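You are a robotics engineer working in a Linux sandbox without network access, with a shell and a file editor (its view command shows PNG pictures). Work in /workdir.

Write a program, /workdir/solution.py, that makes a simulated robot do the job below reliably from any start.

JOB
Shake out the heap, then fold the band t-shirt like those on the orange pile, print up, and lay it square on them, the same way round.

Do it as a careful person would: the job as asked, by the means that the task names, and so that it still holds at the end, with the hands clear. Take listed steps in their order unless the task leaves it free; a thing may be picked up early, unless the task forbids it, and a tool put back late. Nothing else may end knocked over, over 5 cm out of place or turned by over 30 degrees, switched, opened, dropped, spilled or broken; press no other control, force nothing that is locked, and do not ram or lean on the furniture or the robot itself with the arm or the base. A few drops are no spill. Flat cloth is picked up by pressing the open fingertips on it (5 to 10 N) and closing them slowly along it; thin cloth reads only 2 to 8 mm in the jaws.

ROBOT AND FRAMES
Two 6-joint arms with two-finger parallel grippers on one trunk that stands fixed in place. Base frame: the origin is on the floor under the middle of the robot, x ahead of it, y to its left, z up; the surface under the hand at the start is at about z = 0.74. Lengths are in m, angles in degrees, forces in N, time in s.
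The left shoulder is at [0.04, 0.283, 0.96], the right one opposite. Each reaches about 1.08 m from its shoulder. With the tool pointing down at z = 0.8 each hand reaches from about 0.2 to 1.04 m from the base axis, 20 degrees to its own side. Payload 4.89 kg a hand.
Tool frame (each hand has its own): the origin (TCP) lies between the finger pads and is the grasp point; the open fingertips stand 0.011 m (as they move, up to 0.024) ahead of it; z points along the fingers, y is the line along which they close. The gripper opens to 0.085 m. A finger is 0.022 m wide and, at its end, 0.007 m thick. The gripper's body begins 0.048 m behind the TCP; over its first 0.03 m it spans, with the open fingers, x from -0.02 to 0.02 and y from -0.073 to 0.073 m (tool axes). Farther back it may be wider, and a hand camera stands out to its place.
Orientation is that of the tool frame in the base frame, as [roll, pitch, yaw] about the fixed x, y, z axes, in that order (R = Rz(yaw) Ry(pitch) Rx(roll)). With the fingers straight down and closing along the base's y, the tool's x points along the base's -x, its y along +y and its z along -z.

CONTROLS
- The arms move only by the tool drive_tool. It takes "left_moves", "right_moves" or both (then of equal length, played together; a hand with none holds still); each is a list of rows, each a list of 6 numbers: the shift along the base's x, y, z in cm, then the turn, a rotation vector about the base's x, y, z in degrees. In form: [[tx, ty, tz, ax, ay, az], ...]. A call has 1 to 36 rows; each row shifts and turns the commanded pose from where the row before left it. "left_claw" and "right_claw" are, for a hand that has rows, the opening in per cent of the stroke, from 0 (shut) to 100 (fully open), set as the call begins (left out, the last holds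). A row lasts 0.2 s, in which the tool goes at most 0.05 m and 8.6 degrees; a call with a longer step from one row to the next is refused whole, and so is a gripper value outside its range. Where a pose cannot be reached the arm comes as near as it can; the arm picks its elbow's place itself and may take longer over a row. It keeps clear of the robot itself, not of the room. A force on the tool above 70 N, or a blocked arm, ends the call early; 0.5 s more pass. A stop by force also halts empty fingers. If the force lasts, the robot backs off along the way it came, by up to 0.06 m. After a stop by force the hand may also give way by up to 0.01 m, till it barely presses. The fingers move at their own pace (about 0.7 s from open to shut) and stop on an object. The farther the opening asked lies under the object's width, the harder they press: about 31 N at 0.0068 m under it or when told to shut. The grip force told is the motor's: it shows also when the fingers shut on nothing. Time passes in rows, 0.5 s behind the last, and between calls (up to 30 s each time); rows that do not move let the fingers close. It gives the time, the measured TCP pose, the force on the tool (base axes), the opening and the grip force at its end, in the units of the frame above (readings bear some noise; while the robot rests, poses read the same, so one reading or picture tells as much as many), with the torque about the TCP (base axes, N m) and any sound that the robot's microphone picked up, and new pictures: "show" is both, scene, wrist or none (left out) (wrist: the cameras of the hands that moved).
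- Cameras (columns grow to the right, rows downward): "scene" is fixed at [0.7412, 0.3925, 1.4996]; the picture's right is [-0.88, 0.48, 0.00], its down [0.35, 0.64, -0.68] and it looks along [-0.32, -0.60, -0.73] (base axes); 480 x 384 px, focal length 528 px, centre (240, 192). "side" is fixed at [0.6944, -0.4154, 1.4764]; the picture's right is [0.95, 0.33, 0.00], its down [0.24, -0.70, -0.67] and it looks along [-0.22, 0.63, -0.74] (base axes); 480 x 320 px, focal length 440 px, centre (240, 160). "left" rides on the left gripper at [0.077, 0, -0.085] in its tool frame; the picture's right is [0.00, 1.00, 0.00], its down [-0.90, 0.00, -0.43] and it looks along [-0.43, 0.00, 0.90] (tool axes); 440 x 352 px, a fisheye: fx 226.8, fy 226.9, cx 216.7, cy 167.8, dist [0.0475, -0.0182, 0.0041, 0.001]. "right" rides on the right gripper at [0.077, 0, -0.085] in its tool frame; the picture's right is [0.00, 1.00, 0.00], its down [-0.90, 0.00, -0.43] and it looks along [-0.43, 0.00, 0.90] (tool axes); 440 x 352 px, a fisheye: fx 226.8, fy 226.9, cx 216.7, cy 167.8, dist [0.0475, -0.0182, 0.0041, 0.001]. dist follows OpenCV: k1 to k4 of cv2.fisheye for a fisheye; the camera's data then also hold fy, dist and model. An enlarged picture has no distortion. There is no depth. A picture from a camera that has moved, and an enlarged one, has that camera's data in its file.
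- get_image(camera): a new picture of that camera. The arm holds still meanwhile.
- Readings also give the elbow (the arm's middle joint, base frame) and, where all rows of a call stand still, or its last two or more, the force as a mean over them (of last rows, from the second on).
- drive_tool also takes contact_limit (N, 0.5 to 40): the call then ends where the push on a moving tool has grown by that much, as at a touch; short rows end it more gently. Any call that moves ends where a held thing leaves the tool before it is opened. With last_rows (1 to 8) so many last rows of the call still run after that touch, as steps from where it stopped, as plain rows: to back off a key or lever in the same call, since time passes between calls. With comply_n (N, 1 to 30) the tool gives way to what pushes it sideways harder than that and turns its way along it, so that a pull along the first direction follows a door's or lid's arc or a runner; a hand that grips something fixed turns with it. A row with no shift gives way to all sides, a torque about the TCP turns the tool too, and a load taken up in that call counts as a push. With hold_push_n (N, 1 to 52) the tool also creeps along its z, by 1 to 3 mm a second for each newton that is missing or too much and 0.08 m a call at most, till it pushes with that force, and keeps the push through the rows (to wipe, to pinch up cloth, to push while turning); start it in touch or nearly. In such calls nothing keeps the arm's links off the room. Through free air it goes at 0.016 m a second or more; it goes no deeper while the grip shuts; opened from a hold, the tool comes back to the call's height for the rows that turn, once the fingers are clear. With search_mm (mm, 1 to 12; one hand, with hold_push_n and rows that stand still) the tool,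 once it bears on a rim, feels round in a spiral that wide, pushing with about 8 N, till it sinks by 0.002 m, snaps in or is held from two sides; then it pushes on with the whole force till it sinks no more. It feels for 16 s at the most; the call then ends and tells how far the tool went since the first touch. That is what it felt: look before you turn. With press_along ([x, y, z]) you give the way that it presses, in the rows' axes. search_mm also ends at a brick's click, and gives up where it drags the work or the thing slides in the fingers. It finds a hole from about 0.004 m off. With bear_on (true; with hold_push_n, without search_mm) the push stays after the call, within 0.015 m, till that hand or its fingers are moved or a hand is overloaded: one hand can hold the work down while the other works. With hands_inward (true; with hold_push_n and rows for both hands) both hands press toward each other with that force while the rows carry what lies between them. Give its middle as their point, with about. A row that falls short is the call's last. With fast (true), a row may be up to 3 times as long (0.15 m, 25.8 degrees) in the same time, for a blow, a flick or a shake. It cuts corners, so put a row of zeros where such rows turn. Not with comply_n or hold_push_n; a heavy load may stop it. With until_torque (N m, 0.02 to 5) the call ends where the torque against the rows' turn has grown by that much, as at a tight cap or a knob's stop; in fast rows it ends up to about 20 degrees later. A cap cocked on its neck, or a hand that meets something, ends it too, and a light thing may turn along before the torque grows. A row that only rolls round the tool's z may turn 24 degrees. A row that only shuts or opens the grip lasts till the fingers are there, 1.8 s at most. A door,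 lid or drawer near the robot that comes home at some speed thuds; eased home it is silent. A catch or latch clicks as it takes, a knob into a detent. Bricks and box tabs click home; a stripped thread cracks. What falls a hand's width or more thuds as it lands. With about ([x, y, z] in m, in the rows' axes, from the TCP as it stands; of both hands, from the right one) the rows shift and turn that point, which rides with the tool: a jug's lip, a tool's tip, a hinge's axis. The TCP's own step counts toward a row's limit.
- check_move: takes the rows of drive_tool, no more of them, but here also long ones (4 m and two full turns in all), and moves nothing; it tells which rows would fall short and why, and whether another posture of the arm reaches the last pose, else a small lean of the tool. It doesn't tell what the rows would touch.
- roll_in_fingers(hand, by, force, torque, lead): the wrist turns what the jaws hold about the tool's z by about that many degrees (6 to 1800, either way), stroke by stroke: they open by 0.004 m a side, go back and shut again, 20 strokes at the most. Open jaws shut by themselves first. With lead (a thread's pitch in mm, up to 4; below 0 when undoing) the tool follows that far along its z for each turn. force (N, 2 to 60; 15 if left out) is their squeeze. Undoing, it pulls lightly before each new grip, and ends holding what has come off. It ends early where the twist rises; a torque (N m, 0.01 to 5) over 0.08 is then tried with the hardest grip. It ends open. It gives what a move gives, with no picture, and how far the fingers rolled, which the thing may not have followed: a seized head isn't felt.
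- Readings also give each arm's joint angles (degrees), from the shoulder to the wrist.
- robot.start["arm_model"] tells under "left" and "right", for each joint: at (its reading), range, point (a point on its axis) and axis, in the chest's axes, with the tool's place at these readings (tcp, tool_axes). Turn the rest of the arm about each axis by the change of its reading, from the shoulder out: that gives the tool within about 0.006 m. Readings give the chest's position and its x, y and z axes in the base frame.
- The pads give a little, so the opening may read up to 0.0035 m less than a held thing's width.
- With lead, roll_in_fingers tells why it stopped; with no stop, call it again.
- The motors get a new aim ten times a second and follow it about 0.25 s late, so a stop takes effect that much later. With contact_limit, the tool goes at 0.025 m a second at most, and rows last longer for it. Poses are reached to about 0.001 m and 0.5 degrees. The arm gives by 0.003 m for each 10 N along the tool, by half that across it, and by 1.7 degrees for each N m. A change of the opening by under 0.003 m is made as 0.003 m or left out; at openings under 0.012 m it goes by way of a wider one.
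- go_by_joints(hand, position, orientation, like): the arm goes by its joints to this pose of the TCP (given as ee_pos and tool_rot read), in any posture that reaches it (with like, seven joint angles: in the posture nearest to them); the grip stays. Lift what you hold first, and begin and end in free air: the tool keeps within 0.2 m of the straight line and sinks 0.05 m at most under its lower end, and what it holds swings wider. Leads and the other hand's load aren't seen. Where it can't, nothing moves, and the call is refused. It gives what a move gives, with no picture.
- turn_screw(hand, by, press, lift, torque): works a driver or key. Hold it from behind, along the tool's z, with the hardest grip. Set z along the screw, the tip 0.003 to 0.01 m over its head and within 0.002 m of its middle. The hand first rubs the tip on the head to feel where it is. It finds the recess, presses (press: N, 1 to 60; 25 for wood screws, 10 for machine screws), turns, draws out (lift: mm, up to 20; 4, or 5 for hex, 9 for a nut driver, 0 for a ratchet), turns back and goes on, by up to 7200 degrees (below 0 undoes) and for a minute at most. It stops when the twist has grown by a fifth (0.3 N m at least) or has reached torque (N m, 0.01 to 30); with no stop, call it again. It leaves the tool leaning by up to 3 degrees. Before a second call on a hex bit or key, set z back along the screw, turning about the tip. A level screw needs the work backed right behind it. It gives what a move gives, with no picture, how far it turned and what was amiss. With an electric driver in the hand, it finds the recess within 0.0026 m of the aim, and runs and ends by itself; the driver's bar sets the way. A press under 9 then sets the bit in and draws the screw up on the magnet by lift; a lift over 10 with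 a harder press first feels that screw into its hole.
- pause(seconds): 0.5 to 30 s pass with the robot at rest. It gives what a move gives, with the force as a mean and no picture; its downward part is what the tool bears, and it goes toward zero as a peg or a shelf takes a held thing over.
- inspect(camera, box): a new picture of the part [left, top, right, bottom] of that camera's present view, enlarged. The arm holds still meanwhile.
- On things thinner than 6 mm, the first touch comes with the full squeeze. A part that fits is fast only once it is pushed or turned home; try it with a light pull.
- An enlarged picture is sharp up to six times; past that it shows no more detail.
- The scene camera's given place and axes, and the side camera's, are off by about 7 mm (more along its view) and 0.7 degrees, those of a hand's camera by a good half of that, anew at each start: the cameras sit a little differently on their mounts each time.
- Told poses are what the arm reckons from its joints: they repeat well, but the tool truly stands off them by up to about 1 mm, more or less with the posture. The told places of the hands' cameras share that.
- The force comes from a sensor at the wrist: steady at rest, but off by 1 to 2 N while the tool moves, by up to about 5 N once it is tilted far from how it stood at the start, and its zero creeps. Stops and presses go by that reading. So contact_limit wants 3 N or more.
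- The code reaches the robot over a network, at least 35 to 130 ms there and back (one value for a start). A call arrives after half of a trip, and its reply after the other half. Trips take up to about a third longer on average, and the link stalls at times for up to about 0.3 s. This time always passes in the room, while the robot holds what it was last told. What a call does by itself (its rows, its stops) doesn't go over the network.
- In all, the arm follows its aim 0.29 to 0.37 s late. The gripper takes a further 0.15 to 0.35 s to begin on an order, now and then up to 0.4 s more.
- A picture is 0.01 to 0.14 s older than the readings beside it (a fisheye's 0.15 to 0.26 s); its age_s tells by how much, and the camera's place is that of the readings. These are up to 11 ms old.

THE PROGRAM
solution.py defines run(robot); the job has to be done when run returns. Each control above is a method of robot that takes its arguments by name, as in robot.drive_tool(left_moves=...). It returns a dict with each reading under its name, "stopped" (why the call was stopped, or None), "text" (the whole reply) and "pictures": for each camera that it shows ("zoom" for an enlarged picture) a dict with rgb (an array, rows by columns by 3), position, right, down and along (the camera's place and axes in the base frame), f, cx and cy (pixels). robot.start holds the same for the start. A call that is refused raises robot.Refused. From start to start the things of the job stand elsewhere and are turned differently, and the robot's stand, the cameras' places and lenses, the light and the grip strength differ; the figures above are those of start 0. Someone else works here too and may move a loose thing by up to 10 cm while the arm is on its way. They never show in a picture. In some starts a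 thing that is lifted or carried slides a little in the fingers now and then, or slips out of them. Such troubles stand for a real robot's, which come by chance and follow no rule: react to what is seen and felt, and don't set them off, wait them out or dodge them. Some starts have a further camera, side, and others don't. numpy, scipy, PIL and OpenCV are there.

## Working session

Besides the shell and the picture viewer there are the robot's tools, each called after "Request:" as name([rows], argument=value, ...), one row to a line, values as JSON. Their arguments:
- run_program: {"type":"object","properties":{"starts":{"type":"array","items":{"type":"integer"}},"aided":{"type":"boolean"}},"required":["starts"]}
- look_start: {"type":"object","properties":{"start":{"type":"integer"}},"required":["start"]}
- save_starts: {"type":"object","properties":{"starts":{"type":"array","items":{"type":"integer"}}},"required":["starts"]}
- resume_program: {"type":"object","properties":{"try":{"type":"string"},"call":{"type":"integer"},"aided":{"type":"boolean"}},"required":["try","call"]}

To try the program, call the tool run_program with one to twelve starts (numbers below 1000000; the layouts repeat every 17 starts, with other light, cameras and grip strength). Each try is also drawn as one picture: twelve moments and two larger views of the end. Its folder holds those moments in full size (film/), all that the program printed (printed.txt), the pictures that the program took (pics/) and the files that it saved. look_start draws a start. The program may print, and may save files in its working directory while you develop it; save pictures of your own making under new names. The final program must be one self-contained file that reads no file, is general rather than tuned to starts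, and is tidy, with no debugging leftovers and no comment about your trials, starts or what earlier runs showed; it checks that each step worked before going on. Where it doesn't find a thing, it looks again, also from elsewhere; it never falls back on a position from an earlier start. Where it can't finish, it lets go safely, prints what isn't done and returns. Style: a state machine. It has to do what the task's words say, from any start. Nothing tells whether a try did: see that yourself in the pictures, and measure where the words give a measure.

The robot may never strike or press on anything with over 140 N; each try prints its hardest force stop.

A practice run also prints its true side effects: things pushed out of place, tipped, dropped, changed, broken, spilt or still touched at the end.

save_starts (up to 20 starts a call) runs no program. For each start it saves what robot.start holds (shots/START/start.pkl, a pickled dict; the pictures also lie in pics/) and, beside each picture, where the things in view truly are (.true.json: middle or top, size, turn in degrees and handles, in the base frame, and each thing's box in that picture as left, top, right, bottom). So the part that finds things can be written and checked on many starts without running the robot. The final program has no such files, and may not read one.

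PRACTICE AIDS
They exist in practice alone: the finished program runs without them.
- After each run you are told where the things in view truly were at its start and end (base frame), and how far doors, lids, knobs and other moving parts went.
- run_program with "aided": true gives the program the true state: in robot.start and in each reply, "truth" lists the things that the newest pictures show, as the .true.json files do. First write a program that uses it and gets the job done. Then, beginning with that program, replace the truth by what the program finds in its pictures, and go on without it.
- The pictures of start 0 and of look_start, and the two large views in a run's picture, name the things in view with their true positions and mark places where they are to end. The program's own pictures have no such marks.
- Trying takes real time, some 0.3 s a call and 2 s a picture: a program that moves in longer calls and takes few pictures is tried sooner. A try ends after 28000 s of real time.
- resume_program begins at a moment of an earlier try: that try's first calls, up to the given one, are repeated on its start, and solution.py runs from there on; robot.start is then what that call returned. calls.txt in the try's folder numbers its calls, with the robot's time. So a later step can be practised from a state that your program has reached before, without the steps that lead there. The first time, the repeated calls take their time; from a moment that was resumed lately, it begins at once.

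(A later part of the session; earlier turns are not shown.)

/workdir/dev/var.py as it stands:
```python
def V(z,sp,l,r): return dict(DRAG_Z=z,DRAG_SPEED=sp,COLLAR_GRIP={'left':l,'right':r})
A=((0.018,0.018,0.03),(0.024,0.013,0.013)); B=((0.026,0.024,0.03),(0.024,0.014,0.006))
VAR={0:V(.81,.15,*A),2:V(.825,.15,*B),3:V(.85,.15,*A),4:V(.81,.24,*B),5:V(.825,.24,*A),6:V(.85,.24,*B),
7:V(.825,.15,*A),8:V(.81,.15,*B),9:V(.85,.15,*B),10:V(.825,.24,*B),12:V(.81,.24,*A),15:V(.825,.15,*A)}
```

View /tmp/a.png

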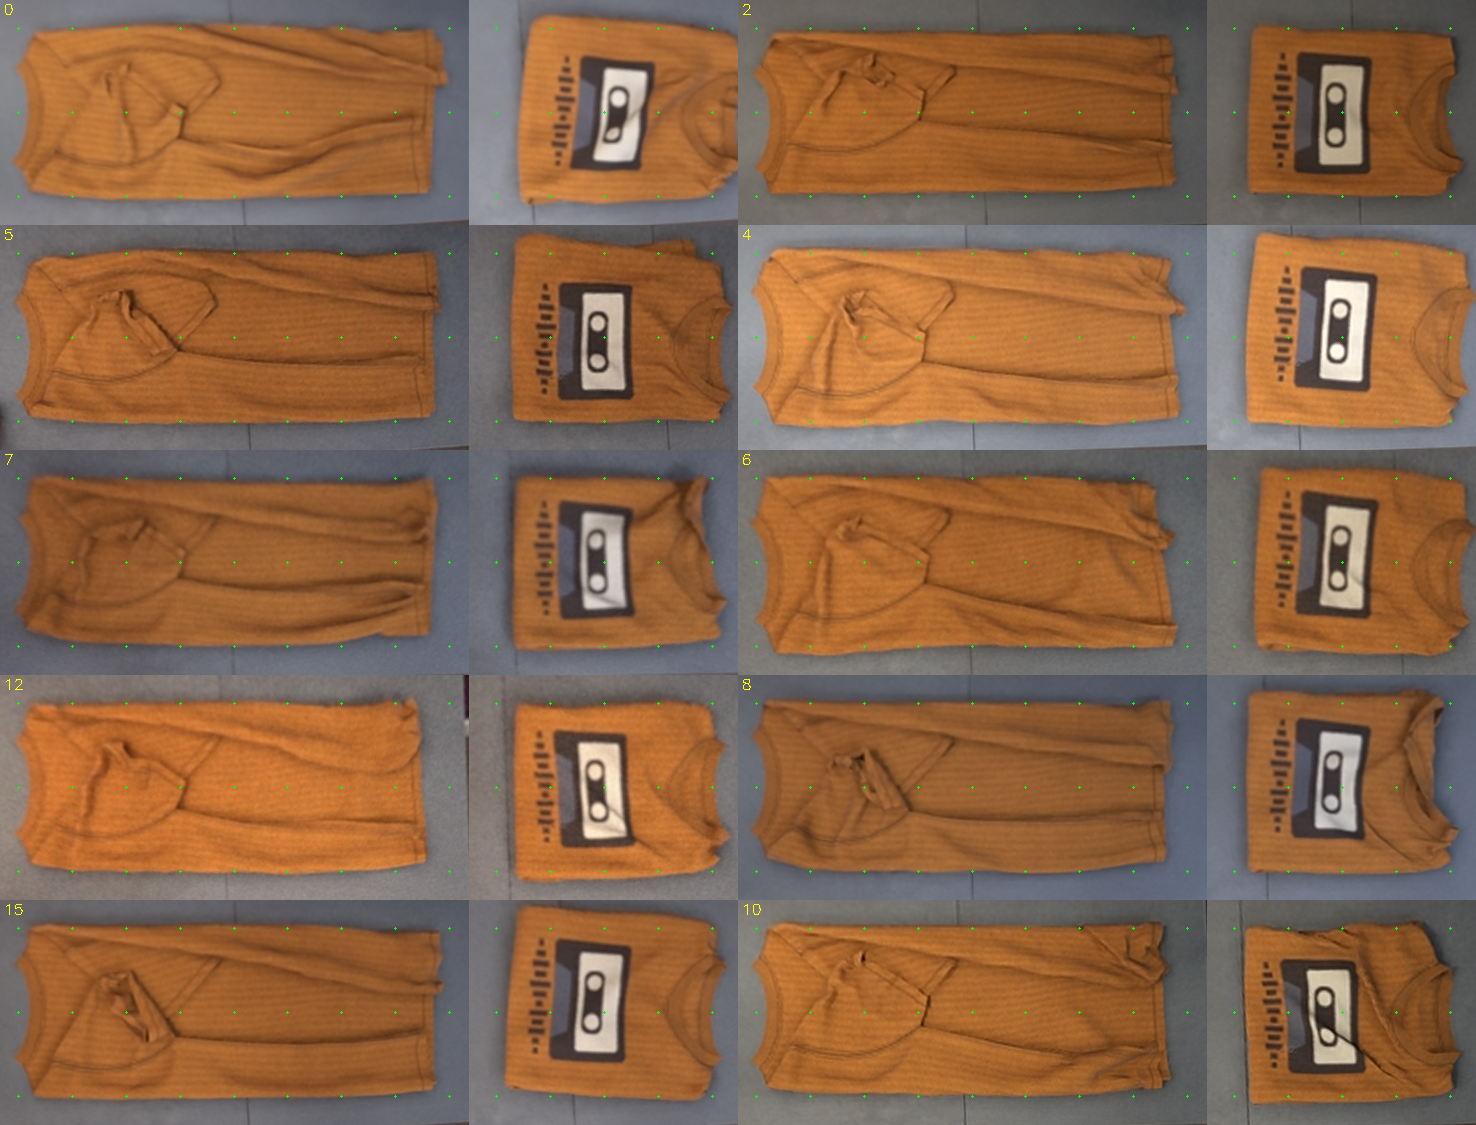

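```bash
cd /workdir && wc -l src/*.py dev/hook.py dev/var.py && cat src/a_geo.py src/c_arm.py
```

```text
   87 src/a_geo.py
  180 src/b_see.py
  254 src/c_arm.py
  484 src/d_job.py
   51 dev/hook.py
    4 dev/var.py
 1060 total
"""Shake out the t-shirt, fold it like those on the pile and lay it on them."""
import math

import cv2
import numpy as np
from scipy.spatial.transform import Rotation

HANDS = ('left', 'right')
TABLE_Z = 0.74
PILE_Z = 0.779


class Trouble(Exception):
    """A step did not work."""


class Moved(Trouble):
    """The cloth no longer lies where it was seen."""


# ---------------------------------------------------------------- plane geometry

def unit(v):
    v = np.asarray(v, float)
    return v / (np.linalg.norm(v) + 1e-12)


def heading(v):
    return math.degrees(math.atan2(v[1], v[0]))


def toward(angle):
    return np.array([math.cos(math.radians(angle)), math.sin(math.radians(angle))])


def wrap(angle):
    return (angle + 180) % 360 - 180


def left_of(v):
    return np.array([-v[1], v[0]])


def extreme(points, direction):
    return points[np.argmax(points @ np.asarray(direction, float))]


class Frame:
    """Axes in the table's plane: the first along `angle`, the second to its left."""

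    def __init__(self, origin, angle):
        self.place(origin, angle)

    def place(self, origin, angle):
        self.origin = np.asarray(origin, float)
        self.angle = angle
        self.ahead = toward(angle)
        self.left = left_of(self.ahead)

    def at(self, ahead, left):
        return self.origin + ahead * self.ahead + left * self.left

    def world(self, points):
        return self.origin + np.asarray(points) @ np.array([self.ahead, self.left])

    def local(self, points):
        return (np.asarray(points) - self.origin) @ np.array([self.ahead, self.left]).T

    def pose(self, ahead, left, z, yaw=0., tilt=0.):
        return np.r_[self.at(ahead, left), z, self.angle + yaw, tilt]


class Box(Frame):
    """The smallest rectangle round some points, with its first axis nearest to `direction`."""

    def __init__(self, points, direction):
        centre, _, angle = cv2.minAreaRect(np.float32(points * 1000))
        angle = max((angle + 90 * k for k in range(4)), key=lambda a: toward(a) @ direction)
        super().__init__(np.array(centre) / 1000, wrap(angle))
        self.length, self.width = np.ptp(self.local(points), axis=0)
        self.fill = cv2.contourArea(np.float32(points)) / (self.length * self.width)

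    def corners(self, margin=0.):
        half = np.array([self.length, self.width]) / 2 + margin
        return self.world(half * [[1, 1], [1, -1], [-1, -1], [-1, 1]])


# ---------------------------------------------------------------- arms
# A pose is [x, y, z, yaw, tilt] of the shut fingertips. At yaw 0 the fingers close along the base's y;
# tilt tips them forward. Near the ends of its reach a hand also leans away from or toward its arm's base.

UP = np.array([0., 0., 1.])
RAISE = np.array([0., 0., 1., 0., 0.])
STILL = [0.] * 6
TIP = 0.0232
SIDE = {'left': 1, 'right': -1}
BASE = {hand: np.array([0.06, 0.42 * side, 0.96]) for hand, side in SIDE.items()}
LONGEST, NEAREST = 0.798, 0.31
PINCH_CLAW = 55
SQUEEZE = 15


def turning(axis, degrees):
    return cv2.Rodrigues(np.asarray(axis, float) * math.radians(degrees))[0]


def tool_axes(hand, pose, lean=0.):
    out = unit(pose[:2] - BASE[hand][:2])
    return (turning([out[1], -out[0], 0], lean) @ turning(UP, pose[3]) @ turning([0, -1, 0], pose[4])
            @ np.diag([-1., 1., -1.]))


def tool_point(pose, axes):
    return pose[:3] - TIP * axes[:, 2] + UP * (0.011 * abs(axes[2, 0]) + 0.025 * abs(axes[2, 1]))


def joints(hand, pose, axes):
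    """The end of the forearm and the wrist, from the arm's base, and the axis of shoulder and elbow."""
    wrist = tool_point(pose, axes) - 0.242 * axes[:, 2] - BASE[hand]
    plane = heading(wrist) + SIDE[hand] * math.degrees(math.asin(min(1., 0.134 / math.hypot(*wrist[:2]))))
    normal = SIDE[hand] * np.r_[toward(plane - 90), 0]
    return wrist - 0.134 * normal - 0.1 * SIDE[hand] * unit(np.cross(normal, axes[:, 2])), wrist, normal


def extension(hand, pose, lean=0.):
    """How far the arm has to stretch, and how far its wrist is from the axis of its base."""
    forearm_end, wrist, _ = joints(hand, pose, tool_axes(hand, pose, lean))
    return np.linalg.norm(forearm_end), math.hypot(*wrist[:2])


def arm_body(hand, pose):
    """Balls (x, y, z, radius) that cover an arm."""
    axes = tool_axes(hand, pose, lean_for(hand, pose))
    tool = tool_point(pose, axes) - BASE[hand]
    forearm_end, wrist, normal = joints(hand, pose, axes)
    along, stretch = unit(forearm_end), min(np.linalg.norm(forearm_end), 0.816)
    foot = (0.425 ** 2 - 0.392 ** 2 + stretch ** 2) / (2 * stretch)
    elbow = foot * along + math.sqrt(0.425 ** 2 - foot ** 2) * unit(UP - along[2] * along)
    links = [(0.138 * normal, elbow + 0.138 * normal, 0.06), (elbow, forearm_end, 0.055),
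             (forearm_end - 0.04 * normal, forearm_end + 0.134 * normal, 0.045),
             (1.5 * (forearm_end + 0.134 * normal) - 0.5 * wrist, wrist, 0.045),
             (wrist - 0.05 * axes[:, 2], tool - 0.08 * axes[:, 2], 0.048),
             (tool + axes @ [0.09, 0, -0.11], tool + axes @ [-0.04, 0, -0.13], 0.03),
             (tool - 0.06 * axes[:, 2], tool, 0.025), (-0.16 * UP, 0 * UP, 0.075)]
    return np.vstack([np.linspace(np.r_[a + BASE[hand], r], np.r_[b + BASE[hand], r], 9) for a, b, r in links])


def clearance(poses):
    """The room between the two arms."""
    left, right = (arm_body(hand, poses[hand]) for hand in HANDS)
    return np.min(np.linalg.norm(left[:, None, :3] - right[:, :3], axis=2) - left[:, None, 3] - right[:, 3])


def distance(hand, point):
    return np.linalg.norm(point[..., :2] - BASE[hand][:2], axis=-1)


def lean_for(hand, pose):
    """The least lean with which a pose lies within the arm's reach."""
    stretch, radius = extension(hand, pose)
    if radius < NEAREST:
        return next((a for a in range(-2, -50, -2) if extension(hand, pose, a)[1] >= NEAREST), -50)
    best = (stretch, 0)
    for lean in range(3, 112, 3):
        if best[0] < LONGEST:
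            break
        best = min(best, (extension(hand, pose, lean)[0], lean))
    return best[1]


def pinch_pose(hand, point, yaw, tilt=0., z=TABLE_Z):
    """A pose within reach, near the asked one, in which both fingertips meet the table together."""
    off = wrap(yaw - heading(point - BASE[hand][:2]))
    forward = 1 if abs(off) < 90 else -1
    spare = abs(off) if forward > 0 else 180 - abs(off)
    choices = []
    for swing in range(0, 91, 10):
        for extra in range(-35, 36, 5):
            pose = np.r_[point, z, yaw - np.sign(off) * forward * min(swing, spare), tilt + extra]
            stretch, radius = extension(hand, pose)
            if stretch < LONGEST and radius >= NEAREST and abs(pose[4]) <= 36:
                choices.append((swing + abs(extra), pose))
        if choices and min(cost for cost, _ in choices) <= swing + 10:
            break
    if not choices:
        raise Trouble('the cloth is out of reach')
    return min(choices, key=lambda choice: choice[0])[1]


def look_pose(hand, point, z, yaw):
    """A pose at height z whose camera has the point in the middle of its clear view."""
    pose = np.r_[point, z, yaw, 0.]
    for _ in range(8):
        axes = tool_axes(hand, pose, lean_for(hand, pose))
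        camera = tool_point(pose, axes) + axes @ [0.077, 0, -0.085]
        ray = axes @ [-0.165, 0, 0.986]
        seen = camera + ray * (TABLE_Z - camera[2]) / min(ray[2], -0.5)
        pose[:2] += 0.4 * (point - seen[:2])
    return pose


class Arms:
    """Moves the hands along paths of poses and keeps track of what they hold."""

    def __init__(self, robot):
        self.robot = robot
        self.last = robot.start
        self.holding = set()
        self.point, self.axes, self.pose, self.lean = {}, {}, {}, {}
        for hand in HANDS:
            self.pose[hand] = np.zeros(5)
            self.read(hand)
            self.pose[hand][3] = heading(self.axes[hand][:, 1]) - 90
            self.lean[hand] = 0

    def read(self, hand):
        self.point[hand] = np.array(self.last[hand + '_ee_pos'], float)
        self.axes[hand] = Rotation.from_euler('xyz', self.last[hand + '_tool_rot'], degrees=True).as_matrix()
        self.pose[hand][:3] += self.point[hand] - tool_point(self.pose[hand], self.axes[hand])

    def rows(self, paths, speed):
        """Rows that lead the hands through their poses together. A pose may leave out its last numbers."""
        scale = 3 if speed > 0.245 else 1
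        rows = {hand: [] for hand in paths}
        for index in range(max(map(len, paths.values()))):
            goals, leans, count = {}, {}, 1
            for hand, path in paths.items():
                goal = self.pose[hand].copy()
                if index < len(path):
                    goal[:len(path[index])] = path[index]
                goals[hand], leans[hand] = goal, lean_for(hand, goal)
                change = np.r_[goal - self.pose[hand], leans[hand] - self.lean[hand]]
                count = max(count, math.ceil(np.linalg.norm(change[:3]) / (0.2 * speed) - 1e-6),
                            math.ceil(np.linalg.norm(change[3:]) / (8.2 * scale)))
            for share in np.arange(1, count + 1) / count:
                steps = {}
                for hand in paths:
                    pose = self.pose[hand] + share * (goals[hand] - self.pose[hand])
                    lean = self.lean[hand] + share * (leans[hand] - self.lean[hand])
                    needed = lean_for(hand, pose)
                    if needed:
                        lean = max(lean, needed) if needed > 0 else min(lean, needed)
                    axes = tool_axes(hand, pose, lean)
                    point = tool_point(pose, axes)
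                    turn = Rotation.from_matrix(axes @ self.axes[hand].T).as_rotvec(degrees=True)
                    steps[hand] = np.r_[100 * (point - self.point[hand]), turn]
                    self.point[hand], self.axes[hand] = point, axes
                size = max(max(np.linalg.norm(s[:3]) / 4.99, np.linalg.norm(s[3:]) / 8.55) for s in steps.values())
                parts = max(1, math.ceil(size / scale))
                for hand in paths:
                    rows[hand] += [np.round(steps[hand] / parts, 4).tolist()] * parts
            self.pose.update(goals)
            self.lean.update(leans)
        return rows

    def drive(self, rows, claw=None, **options):
        if claw is not None:
            options.update({hand + '_claw': claw for hand in rows if hand not in self.holding})
        self.last = self.robot.drive_tool(**{hand + '_moves': rows[hand] for hand in rows}, **options)
        return self.last

    def move(self, speed=0.24, rest=0, claw=None, look=False, press=False, contact_limit=None, **paths):
        """Go along the paths; `claw` is for the empty hands. Gives the moved hands' pictures if asked."""
        rows = {hand: moves + [STILL] * rest for hand, moves in self.rows(paths, speed).items()}
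        goals = {hand: [self.pose[hand].copy()] for hand in paths}
        options = {'contact_limit': contact_limit} if contact_limit else {'fast': speed > 0.245}
        count = max(map(len, rows.values()))
        for first in range(0, count, 36):
            show = 'wrist' if look and first + 36 >= count else 'none'
            reply = self.drive({hand: rows[hand][first:first + 36] for hand in rows}, claw, show=show, **options)
            if reply['stopped']:
                break
        miss = max(np.linalg.norm(self.point[hand] - reply[hand + '_ee_pos']) for hand in paths)
        if reply['stopped'] or miss > (0.02 if press else 0.003):
            for hand in paths:
                self.read(hand)
        self.check_hold()
        if contact_limit or not (reply['stopped'] or miss > 0.02):
            return reply.get('pictures')
        if speed > 0.245 and not self.holding & set(paths):
            return self.move(0.2, 1, claw, look, **goals)
        raise Trouble('a move ended early')

    def squeeze_and_carry(self, middle, shift, turn):
        """Press both hands on what lies between them, and shift it and turn it about its middle."""
        count = math.ceil(max(np.linalg.norm(shift) / 0.02, abs(turn) / 5, 1))
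        rows = [STILL] * 6 + [np.r_[100 * shift / count, 0, 0, 0, turn / count].tolist()] * count + [STILL]
        self.drive({hand: rows for hand in HANDS}, hold_push_n=SQUEEZE, hands_inward=True,
                   about=np.r_[middle - self.point['right'][:2], 0].tolist())
        for hand in HANDS:
            self.pose[hand][3] += turn
            self.read(hand)

    def gripped(self, hand):
        return self.last[hand + '_opening'] >= 0.0006

    def check_hold(self):
        lost = {hand for hand in self.holding if not self.gripped(hand)}
        self.holding -= lost
        if lost:
            raise Trouble('the cloth is not in the fingers')

    def claws(self, hands, claw):
        self.drive({hand: [STILL] for hand in hands}, claw)

    def release(self, *hands, claw=PINCH_CLAW):
        self.holding -= set(hands)
        self.claws(hands, claw)

    def pinch(self, poses, view, middle, firm=False):
        """Pinch up the cloth at the poses, provided that it still lies as in the view.

        A hand that comes up empty tries again a little nearer to the cloth's middle.
        """
        pictures = self.move(0.55, claw=PINCH_CLAW, look=True,
                             **{hand: [pose + 0.07 * RAISE] for hand, pose in poses.items()})
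        if min(changed(view, View(pictures[hand], pose, 0.07), pose[:2]) for hand, pose in poses.items()) > 0.25:
            raise Moved('the cloth was moved')
        for hand in poses:
            self.read(hand)
        empty = dict(poses)
        for _ in range(3):
            self.move(press=True, **{hand: [pose + h * RAISE for h in (0.02, 0.005, 0)] for hand, pose in empty.items()})
            self.claws(empty, 0)
            weak = [hand for hand in empty if self.gripped(hand) and self.last[hand + '_finger_force'] < 8]
            if firm and weak:
                self.move(press=True, **{hand: [empty[hand] + 0.003 * RAISE] for hand in weak})
                self.claws(weak, 17)
                self.claws(weak, 0)
            self.holding |= {hand for hand in empty if self.gripped(hand)}
            empty = {hand: pose for hand, pose in empty.items() if hand not in self.holding}
            if not empty:
                return
            self.move(rest=2, claw=PINCH_CLAW, **{hand: [pose + 0.03 * RAISE] for hand, pose in empty.items()})
            empty = {hand: pose + np.r_[0.008 * unit(middle - pose[:2]), -0.001, 0, 0] for hand, pose in empty.items()}
        raise Trouble('the cloth could not be pinched up')

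    def span(self):
        return np.linalg.norm(self.pose['left'][:3] - self.pose['right'][:3])
```

```bash
cd /workdir && cat src/b_see.py
```

```text
# ---------------------------------------------------------------- seeing

CELL = 0.003

# Half of the flat shirt's outline, from the middle of the neck: (toward the collar, sideways).
NECK = [(-0.020, 0.), (-0.016, 0.045), (0., 0.080)]
SHOULDER, CUFF_TOP, CUFF_LOW = (-0.060, 0.214), (-0.163, 0.384), (-0.280, 0.310)
ARMPIT, HEM = (-0.273, 0.260), (-0.685, 0.250)
SLEEVE = [NECK[2], SHOULDER, CUFF_TOP, CUFF_LOW, ARMPIT]
COLLAR = [(a, -b) for a, b in NECK[:0:-1]] + NECK[:2]
UPPER_SIDE = COLLAR + SLEEVE
WHOLE_SIDE = UPPER_SIDE + [(-0.36, 0.250), HEM, (HEM[0], 0.)]


def project(pic, points):
    """Pixel columns and rows of base-frame points, and whether the picture shows them."""
    d = points - np.asarray(pic['position'])
    x, y, z = (d @ np.asarray(pic[axis]) for axis in ('right', 'down', 'along'))
    r = np.hypot(x, y) + 1e-9
    t = np.arctan2(r, z)
    if pic.get('model') == 'fisheye':
        k = pic['dist']
        scale = t * (1 + t * t * np.polyval(k[::-1], t * t)) / r
    else:
        scale = 1 / np.maximum(z, 1e-3)
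    col = pic['cx'] + pic['f'] * scale * x
    row = pic['cy'] + pic.get('fy', pic['f']) * scale * y
    rows, cols = np.shape(pic['rgb'])[:2]
    return col, row, (t < 1.05) & (col > 0) & (row > 0) & (col < cols - 1) & (row < rows - 1)


class View:
    """A picture redrawn from straight above, on the plane at height z."""

    def __init__(self, pic, centre, half=0.55, z=TABLE_Z + 0.005):
        self.corner = np.asarray(centre[:2], float) - half
        steps = np.arange(0, 2 * half, CELL)
        x, y = np.meshgrid(self.corner[0] + steps, self.corner[1] + steps)
        self.grid = np.dstack([x, y])
        col, row, shown = project(pic, np.dstack([x, y, np.full_like(x, z)]))
        rgb = cv2.remap(np.float32(pic['rgb']), np.float32(col), np.float32(row), cv2.INTER_LINEAR)
        logs = np.log(cv2.GaussianBlur(rgb, (0, 0), 0.8) + 6)
        self.red = logs[..., 0] - logs[..., 2]
        self.green = logs[..., 1] - logs[..., 2]
        self.light = logs.mean(axis=2)
        self.shown = shown
        self.clear = shown & (row < 1.13 * pic['cy'])  # a hand's fingers hide the rows below
        orange = np.uint8(shown & (self.red > 0.62) & (self.green > 0.25))
        self.orange = cv2.morphologyEx(orange, cv2.MORPH_OPEN, np.ones((3, 3)))

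    def cells(self, points):
        return np.int32(np.round((np.asarray(points) - self.corner) / CELL))

    def sample(self, image, points):
        cell = np.clip(self.cells(points), 0, len(image) - 1)
        return image[cell[..., 1], cell[..., 0]]

    def filled(self, outline):
        return cv2.fillPoly(np.zeros_like(self.orange), [self.cells(outline)], 1)

    def outlines(self, without=None):
        """Outlines of the orange things, the largest first, leaving out a polygon."""
        mask = self.orange if without is None else self.orange & (1 - self.filled(without))
        found = cv2.findContours(mask, cv2.RETR_EXTERNAL, cv2.CHAIN_APPROX_NONE)[0]
        found = sorted(found, key=cv2.contourArea, reverse=True)
        return [c[:, 0] * CELL + self.corner for c in found if cv2.contourArea(c) * CELL ** 2 > 0.012]

    def label(self, outline):
        """The points of the print's white label within an outline."""
        inside = cv2.erode(self.filled(outline), np.ones((5, 5))) > 0
        cloth = inside & (self.orange > 0)
        if not cloth.any():
            return np.zeros((0, 2))
        return self.grid[inside & (self.red < 0.45) & (self.light > np.median(self.light[cloth]) + 0.15)]

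    def depth(self, outline):
        """Each cell's distance from an outline, positive inside."""
        mask = self.filled(outline)
        inner, outer = (cv2.distanceTransform(m, cv2.DIST_L2, 5) for m in (mask, 1 - mask))
        return (inner - outer) * CELL


def centroid(outline):
    m = cv2.moments(np.float32(outline * 1000))
    return np.array([m['m10'], m['m01']]) / m['m00'] / 1000


def edge(points, axis, place, sign, spread=0.006):
    """How far an outline reaches across `axis`, to the side `sign`, at a place along it."""
    near = points[abs(points[:, axis] - place) < spread, 1 - axis]
    if not len(near):
        raise Trouble('the shirt is not shaped as expected')
    return sign * np.max(sign * near)


def edge_line(points, places, sign):
    """A straight line through one long side of an outline."""
    return np.poly1d(np.polyfit(places, [edge(points, 0, place, sign) for place in places], 1))


def changed(before, now, point):
    """The share of the area round a point in which two views disagree about the cloth."""
    near = now.clear & (np.linalg.norm(now.grid - point, axis=2) < 0.06)
    slack = np.ones((9, 9))
    was_cloth = before.sample(cv2.erode(before.orange, slack), now.grid) > 0
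    was_bare = before.sample(cv2.dilate(before.orange, slack), now.grid) == 0
    wrong = np.where(now.orange > 0, was_bare, was_cloth)
    return wrong[near].mean() if near.any() else 0.


def fit_shape(view, outline, shape, side=1):
    """Lay a part of the flat shirt's edge on an outline. Gives the neck's frame and the misfit."""
    corners = np.array(shape)
    probes, wanted = [], []
    for a, b in zip(corners, corners[1:]):
        inward = left_of(unit(b - a))
        for point in np.linspace(a, b, max(2, int(np.linalg.norm(b - a) / 0.025) + 1), endpoint=False):
            probes += [point + 0.008 * inward, point - 0.008 * inward]
            wanted += [0.008, -0.008]
    probes = np.array(probes) * [1, side]
    middle = probes.mean(axis=0)
    depth = view.depth(outline)
    centre, angle = centroid(outline), 0.
    for reach, step, swing, turn in ((0.3, 0.02, 180, 8), (0.024, 0.006, 8, 2), (0.006, 0.002, 2, 0.5)):
        shifts = np.arange(-reach, reach + 1e-6, step)
        places = centre + np.dstack(np.meshgrid(shifts, shifts)).reshape(-1, 1, 2)
        tries = []
        for a in angle + np.arange(-swing, swing + 1e-6, turn):
            found = view.sample(depth, places + Frame((0, 0), a).world(probes - middle))
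            cost = np.minimum(abs(found - wanted), 0.03).mean(axis=1)
            tries.append((cost.min(), a, cost.argmin()))
        misfit, angle, best = min(tries)
        centre = places[best, 0]
    return Frame(centre - Frame((0, 0), angle).world(middle), wrap(angle)), misfit


def find_pile(view, near, without=None):
    """The rectangle of the folded shirts nearest to a place, pointing to their collar."""
    boxes = []
    for outline in view.outlines(without):
        label = view.label(outline)
        if len(label) * CELL ** 2 > 0.002:
            boxes.append(Box(outline, centroid(outline) - label.mean(axis=0)))
    boxes = [box for box in boxes if 0.3 < box.length < 0.42 and 0.23 < box.width < 0.33 and box.fill > 0.8]
    return min(boxes, key=lambda box: np.linalg.norm(box.origin - near), default=None)


def find_table(view, heap, pile):
    """The frame of the work place: on the table's front edge, pointing to the back."""
    cloth = view.filled(heap) | view.orange
    grown = cv2.dilate(cloth, np.ones((9, 9))) > 0
    ring = (cv2.dilate(view.filled(heap), np.ones((31, 31))) > 0) & ~grown & view.shown
    red, green, light = (channel - np.median(channel[ring]) for channel in (view.red, view.green, view.light))
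    top = view.shown & (cv2.GaussianBlur(red, (0, 0), 1.5) < 0.09) & (abs(green) < 0.2) & (light > -0.55)
    top = cv2.morphologyEx(np.uint8(top | grown), cv2.MORPH_CLOSE, np.ones((3, 3)))
    top = cv2.morphologyEx(top, cv2.MORPH_OPEN, np.ones((15, 15)))
    parts = cv2.connectedComponents(top)[1]
    middle = centroid(heap)
    top = np.uint8(parts == view.sample(parts, middle))
    rim = (top > cv2.erode(top, np.ones((3, 3)))) & (cv2.erode(np.uint8(view.shown), np.ones((7, 7))) > 0)
    rim = view.grid[rim]

    def straightness(angle):
        local = Frame(middle, angle).local(rim)
        return sum((np.histogram(c, np.arange(-1, 1, 0.008))[0] ** 2).sum() for c in local.T)

    angle = max(np.arange(0, 90, 0.5), key=straightness)
    axes = max((Frame(middle, angle + 90 * k) for k in range(4)), key=lambda f: f.left @ (pile.origin - middle))

    def room(starts, direction):
        steps = np.arange(0, 0.6, CELL)[:, None]
        return np.median([np.argmin(view.sample(top, s + steps * direction)) for s in starts]) * CELL

    end = -room([axes.at(a, 0) for a in np.linspace(-0.12, 0.06, 7)], -axes.left)
    front = -room([axes.at(0, end + b) for b in np.linspace(0.05, 0.25, 7)], -axes.ahead)
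    if end > -0.1 or front > -0.1:
        return None
    return Frame(axes.at(front, end + 0.4), wrap(axes.angle))
```

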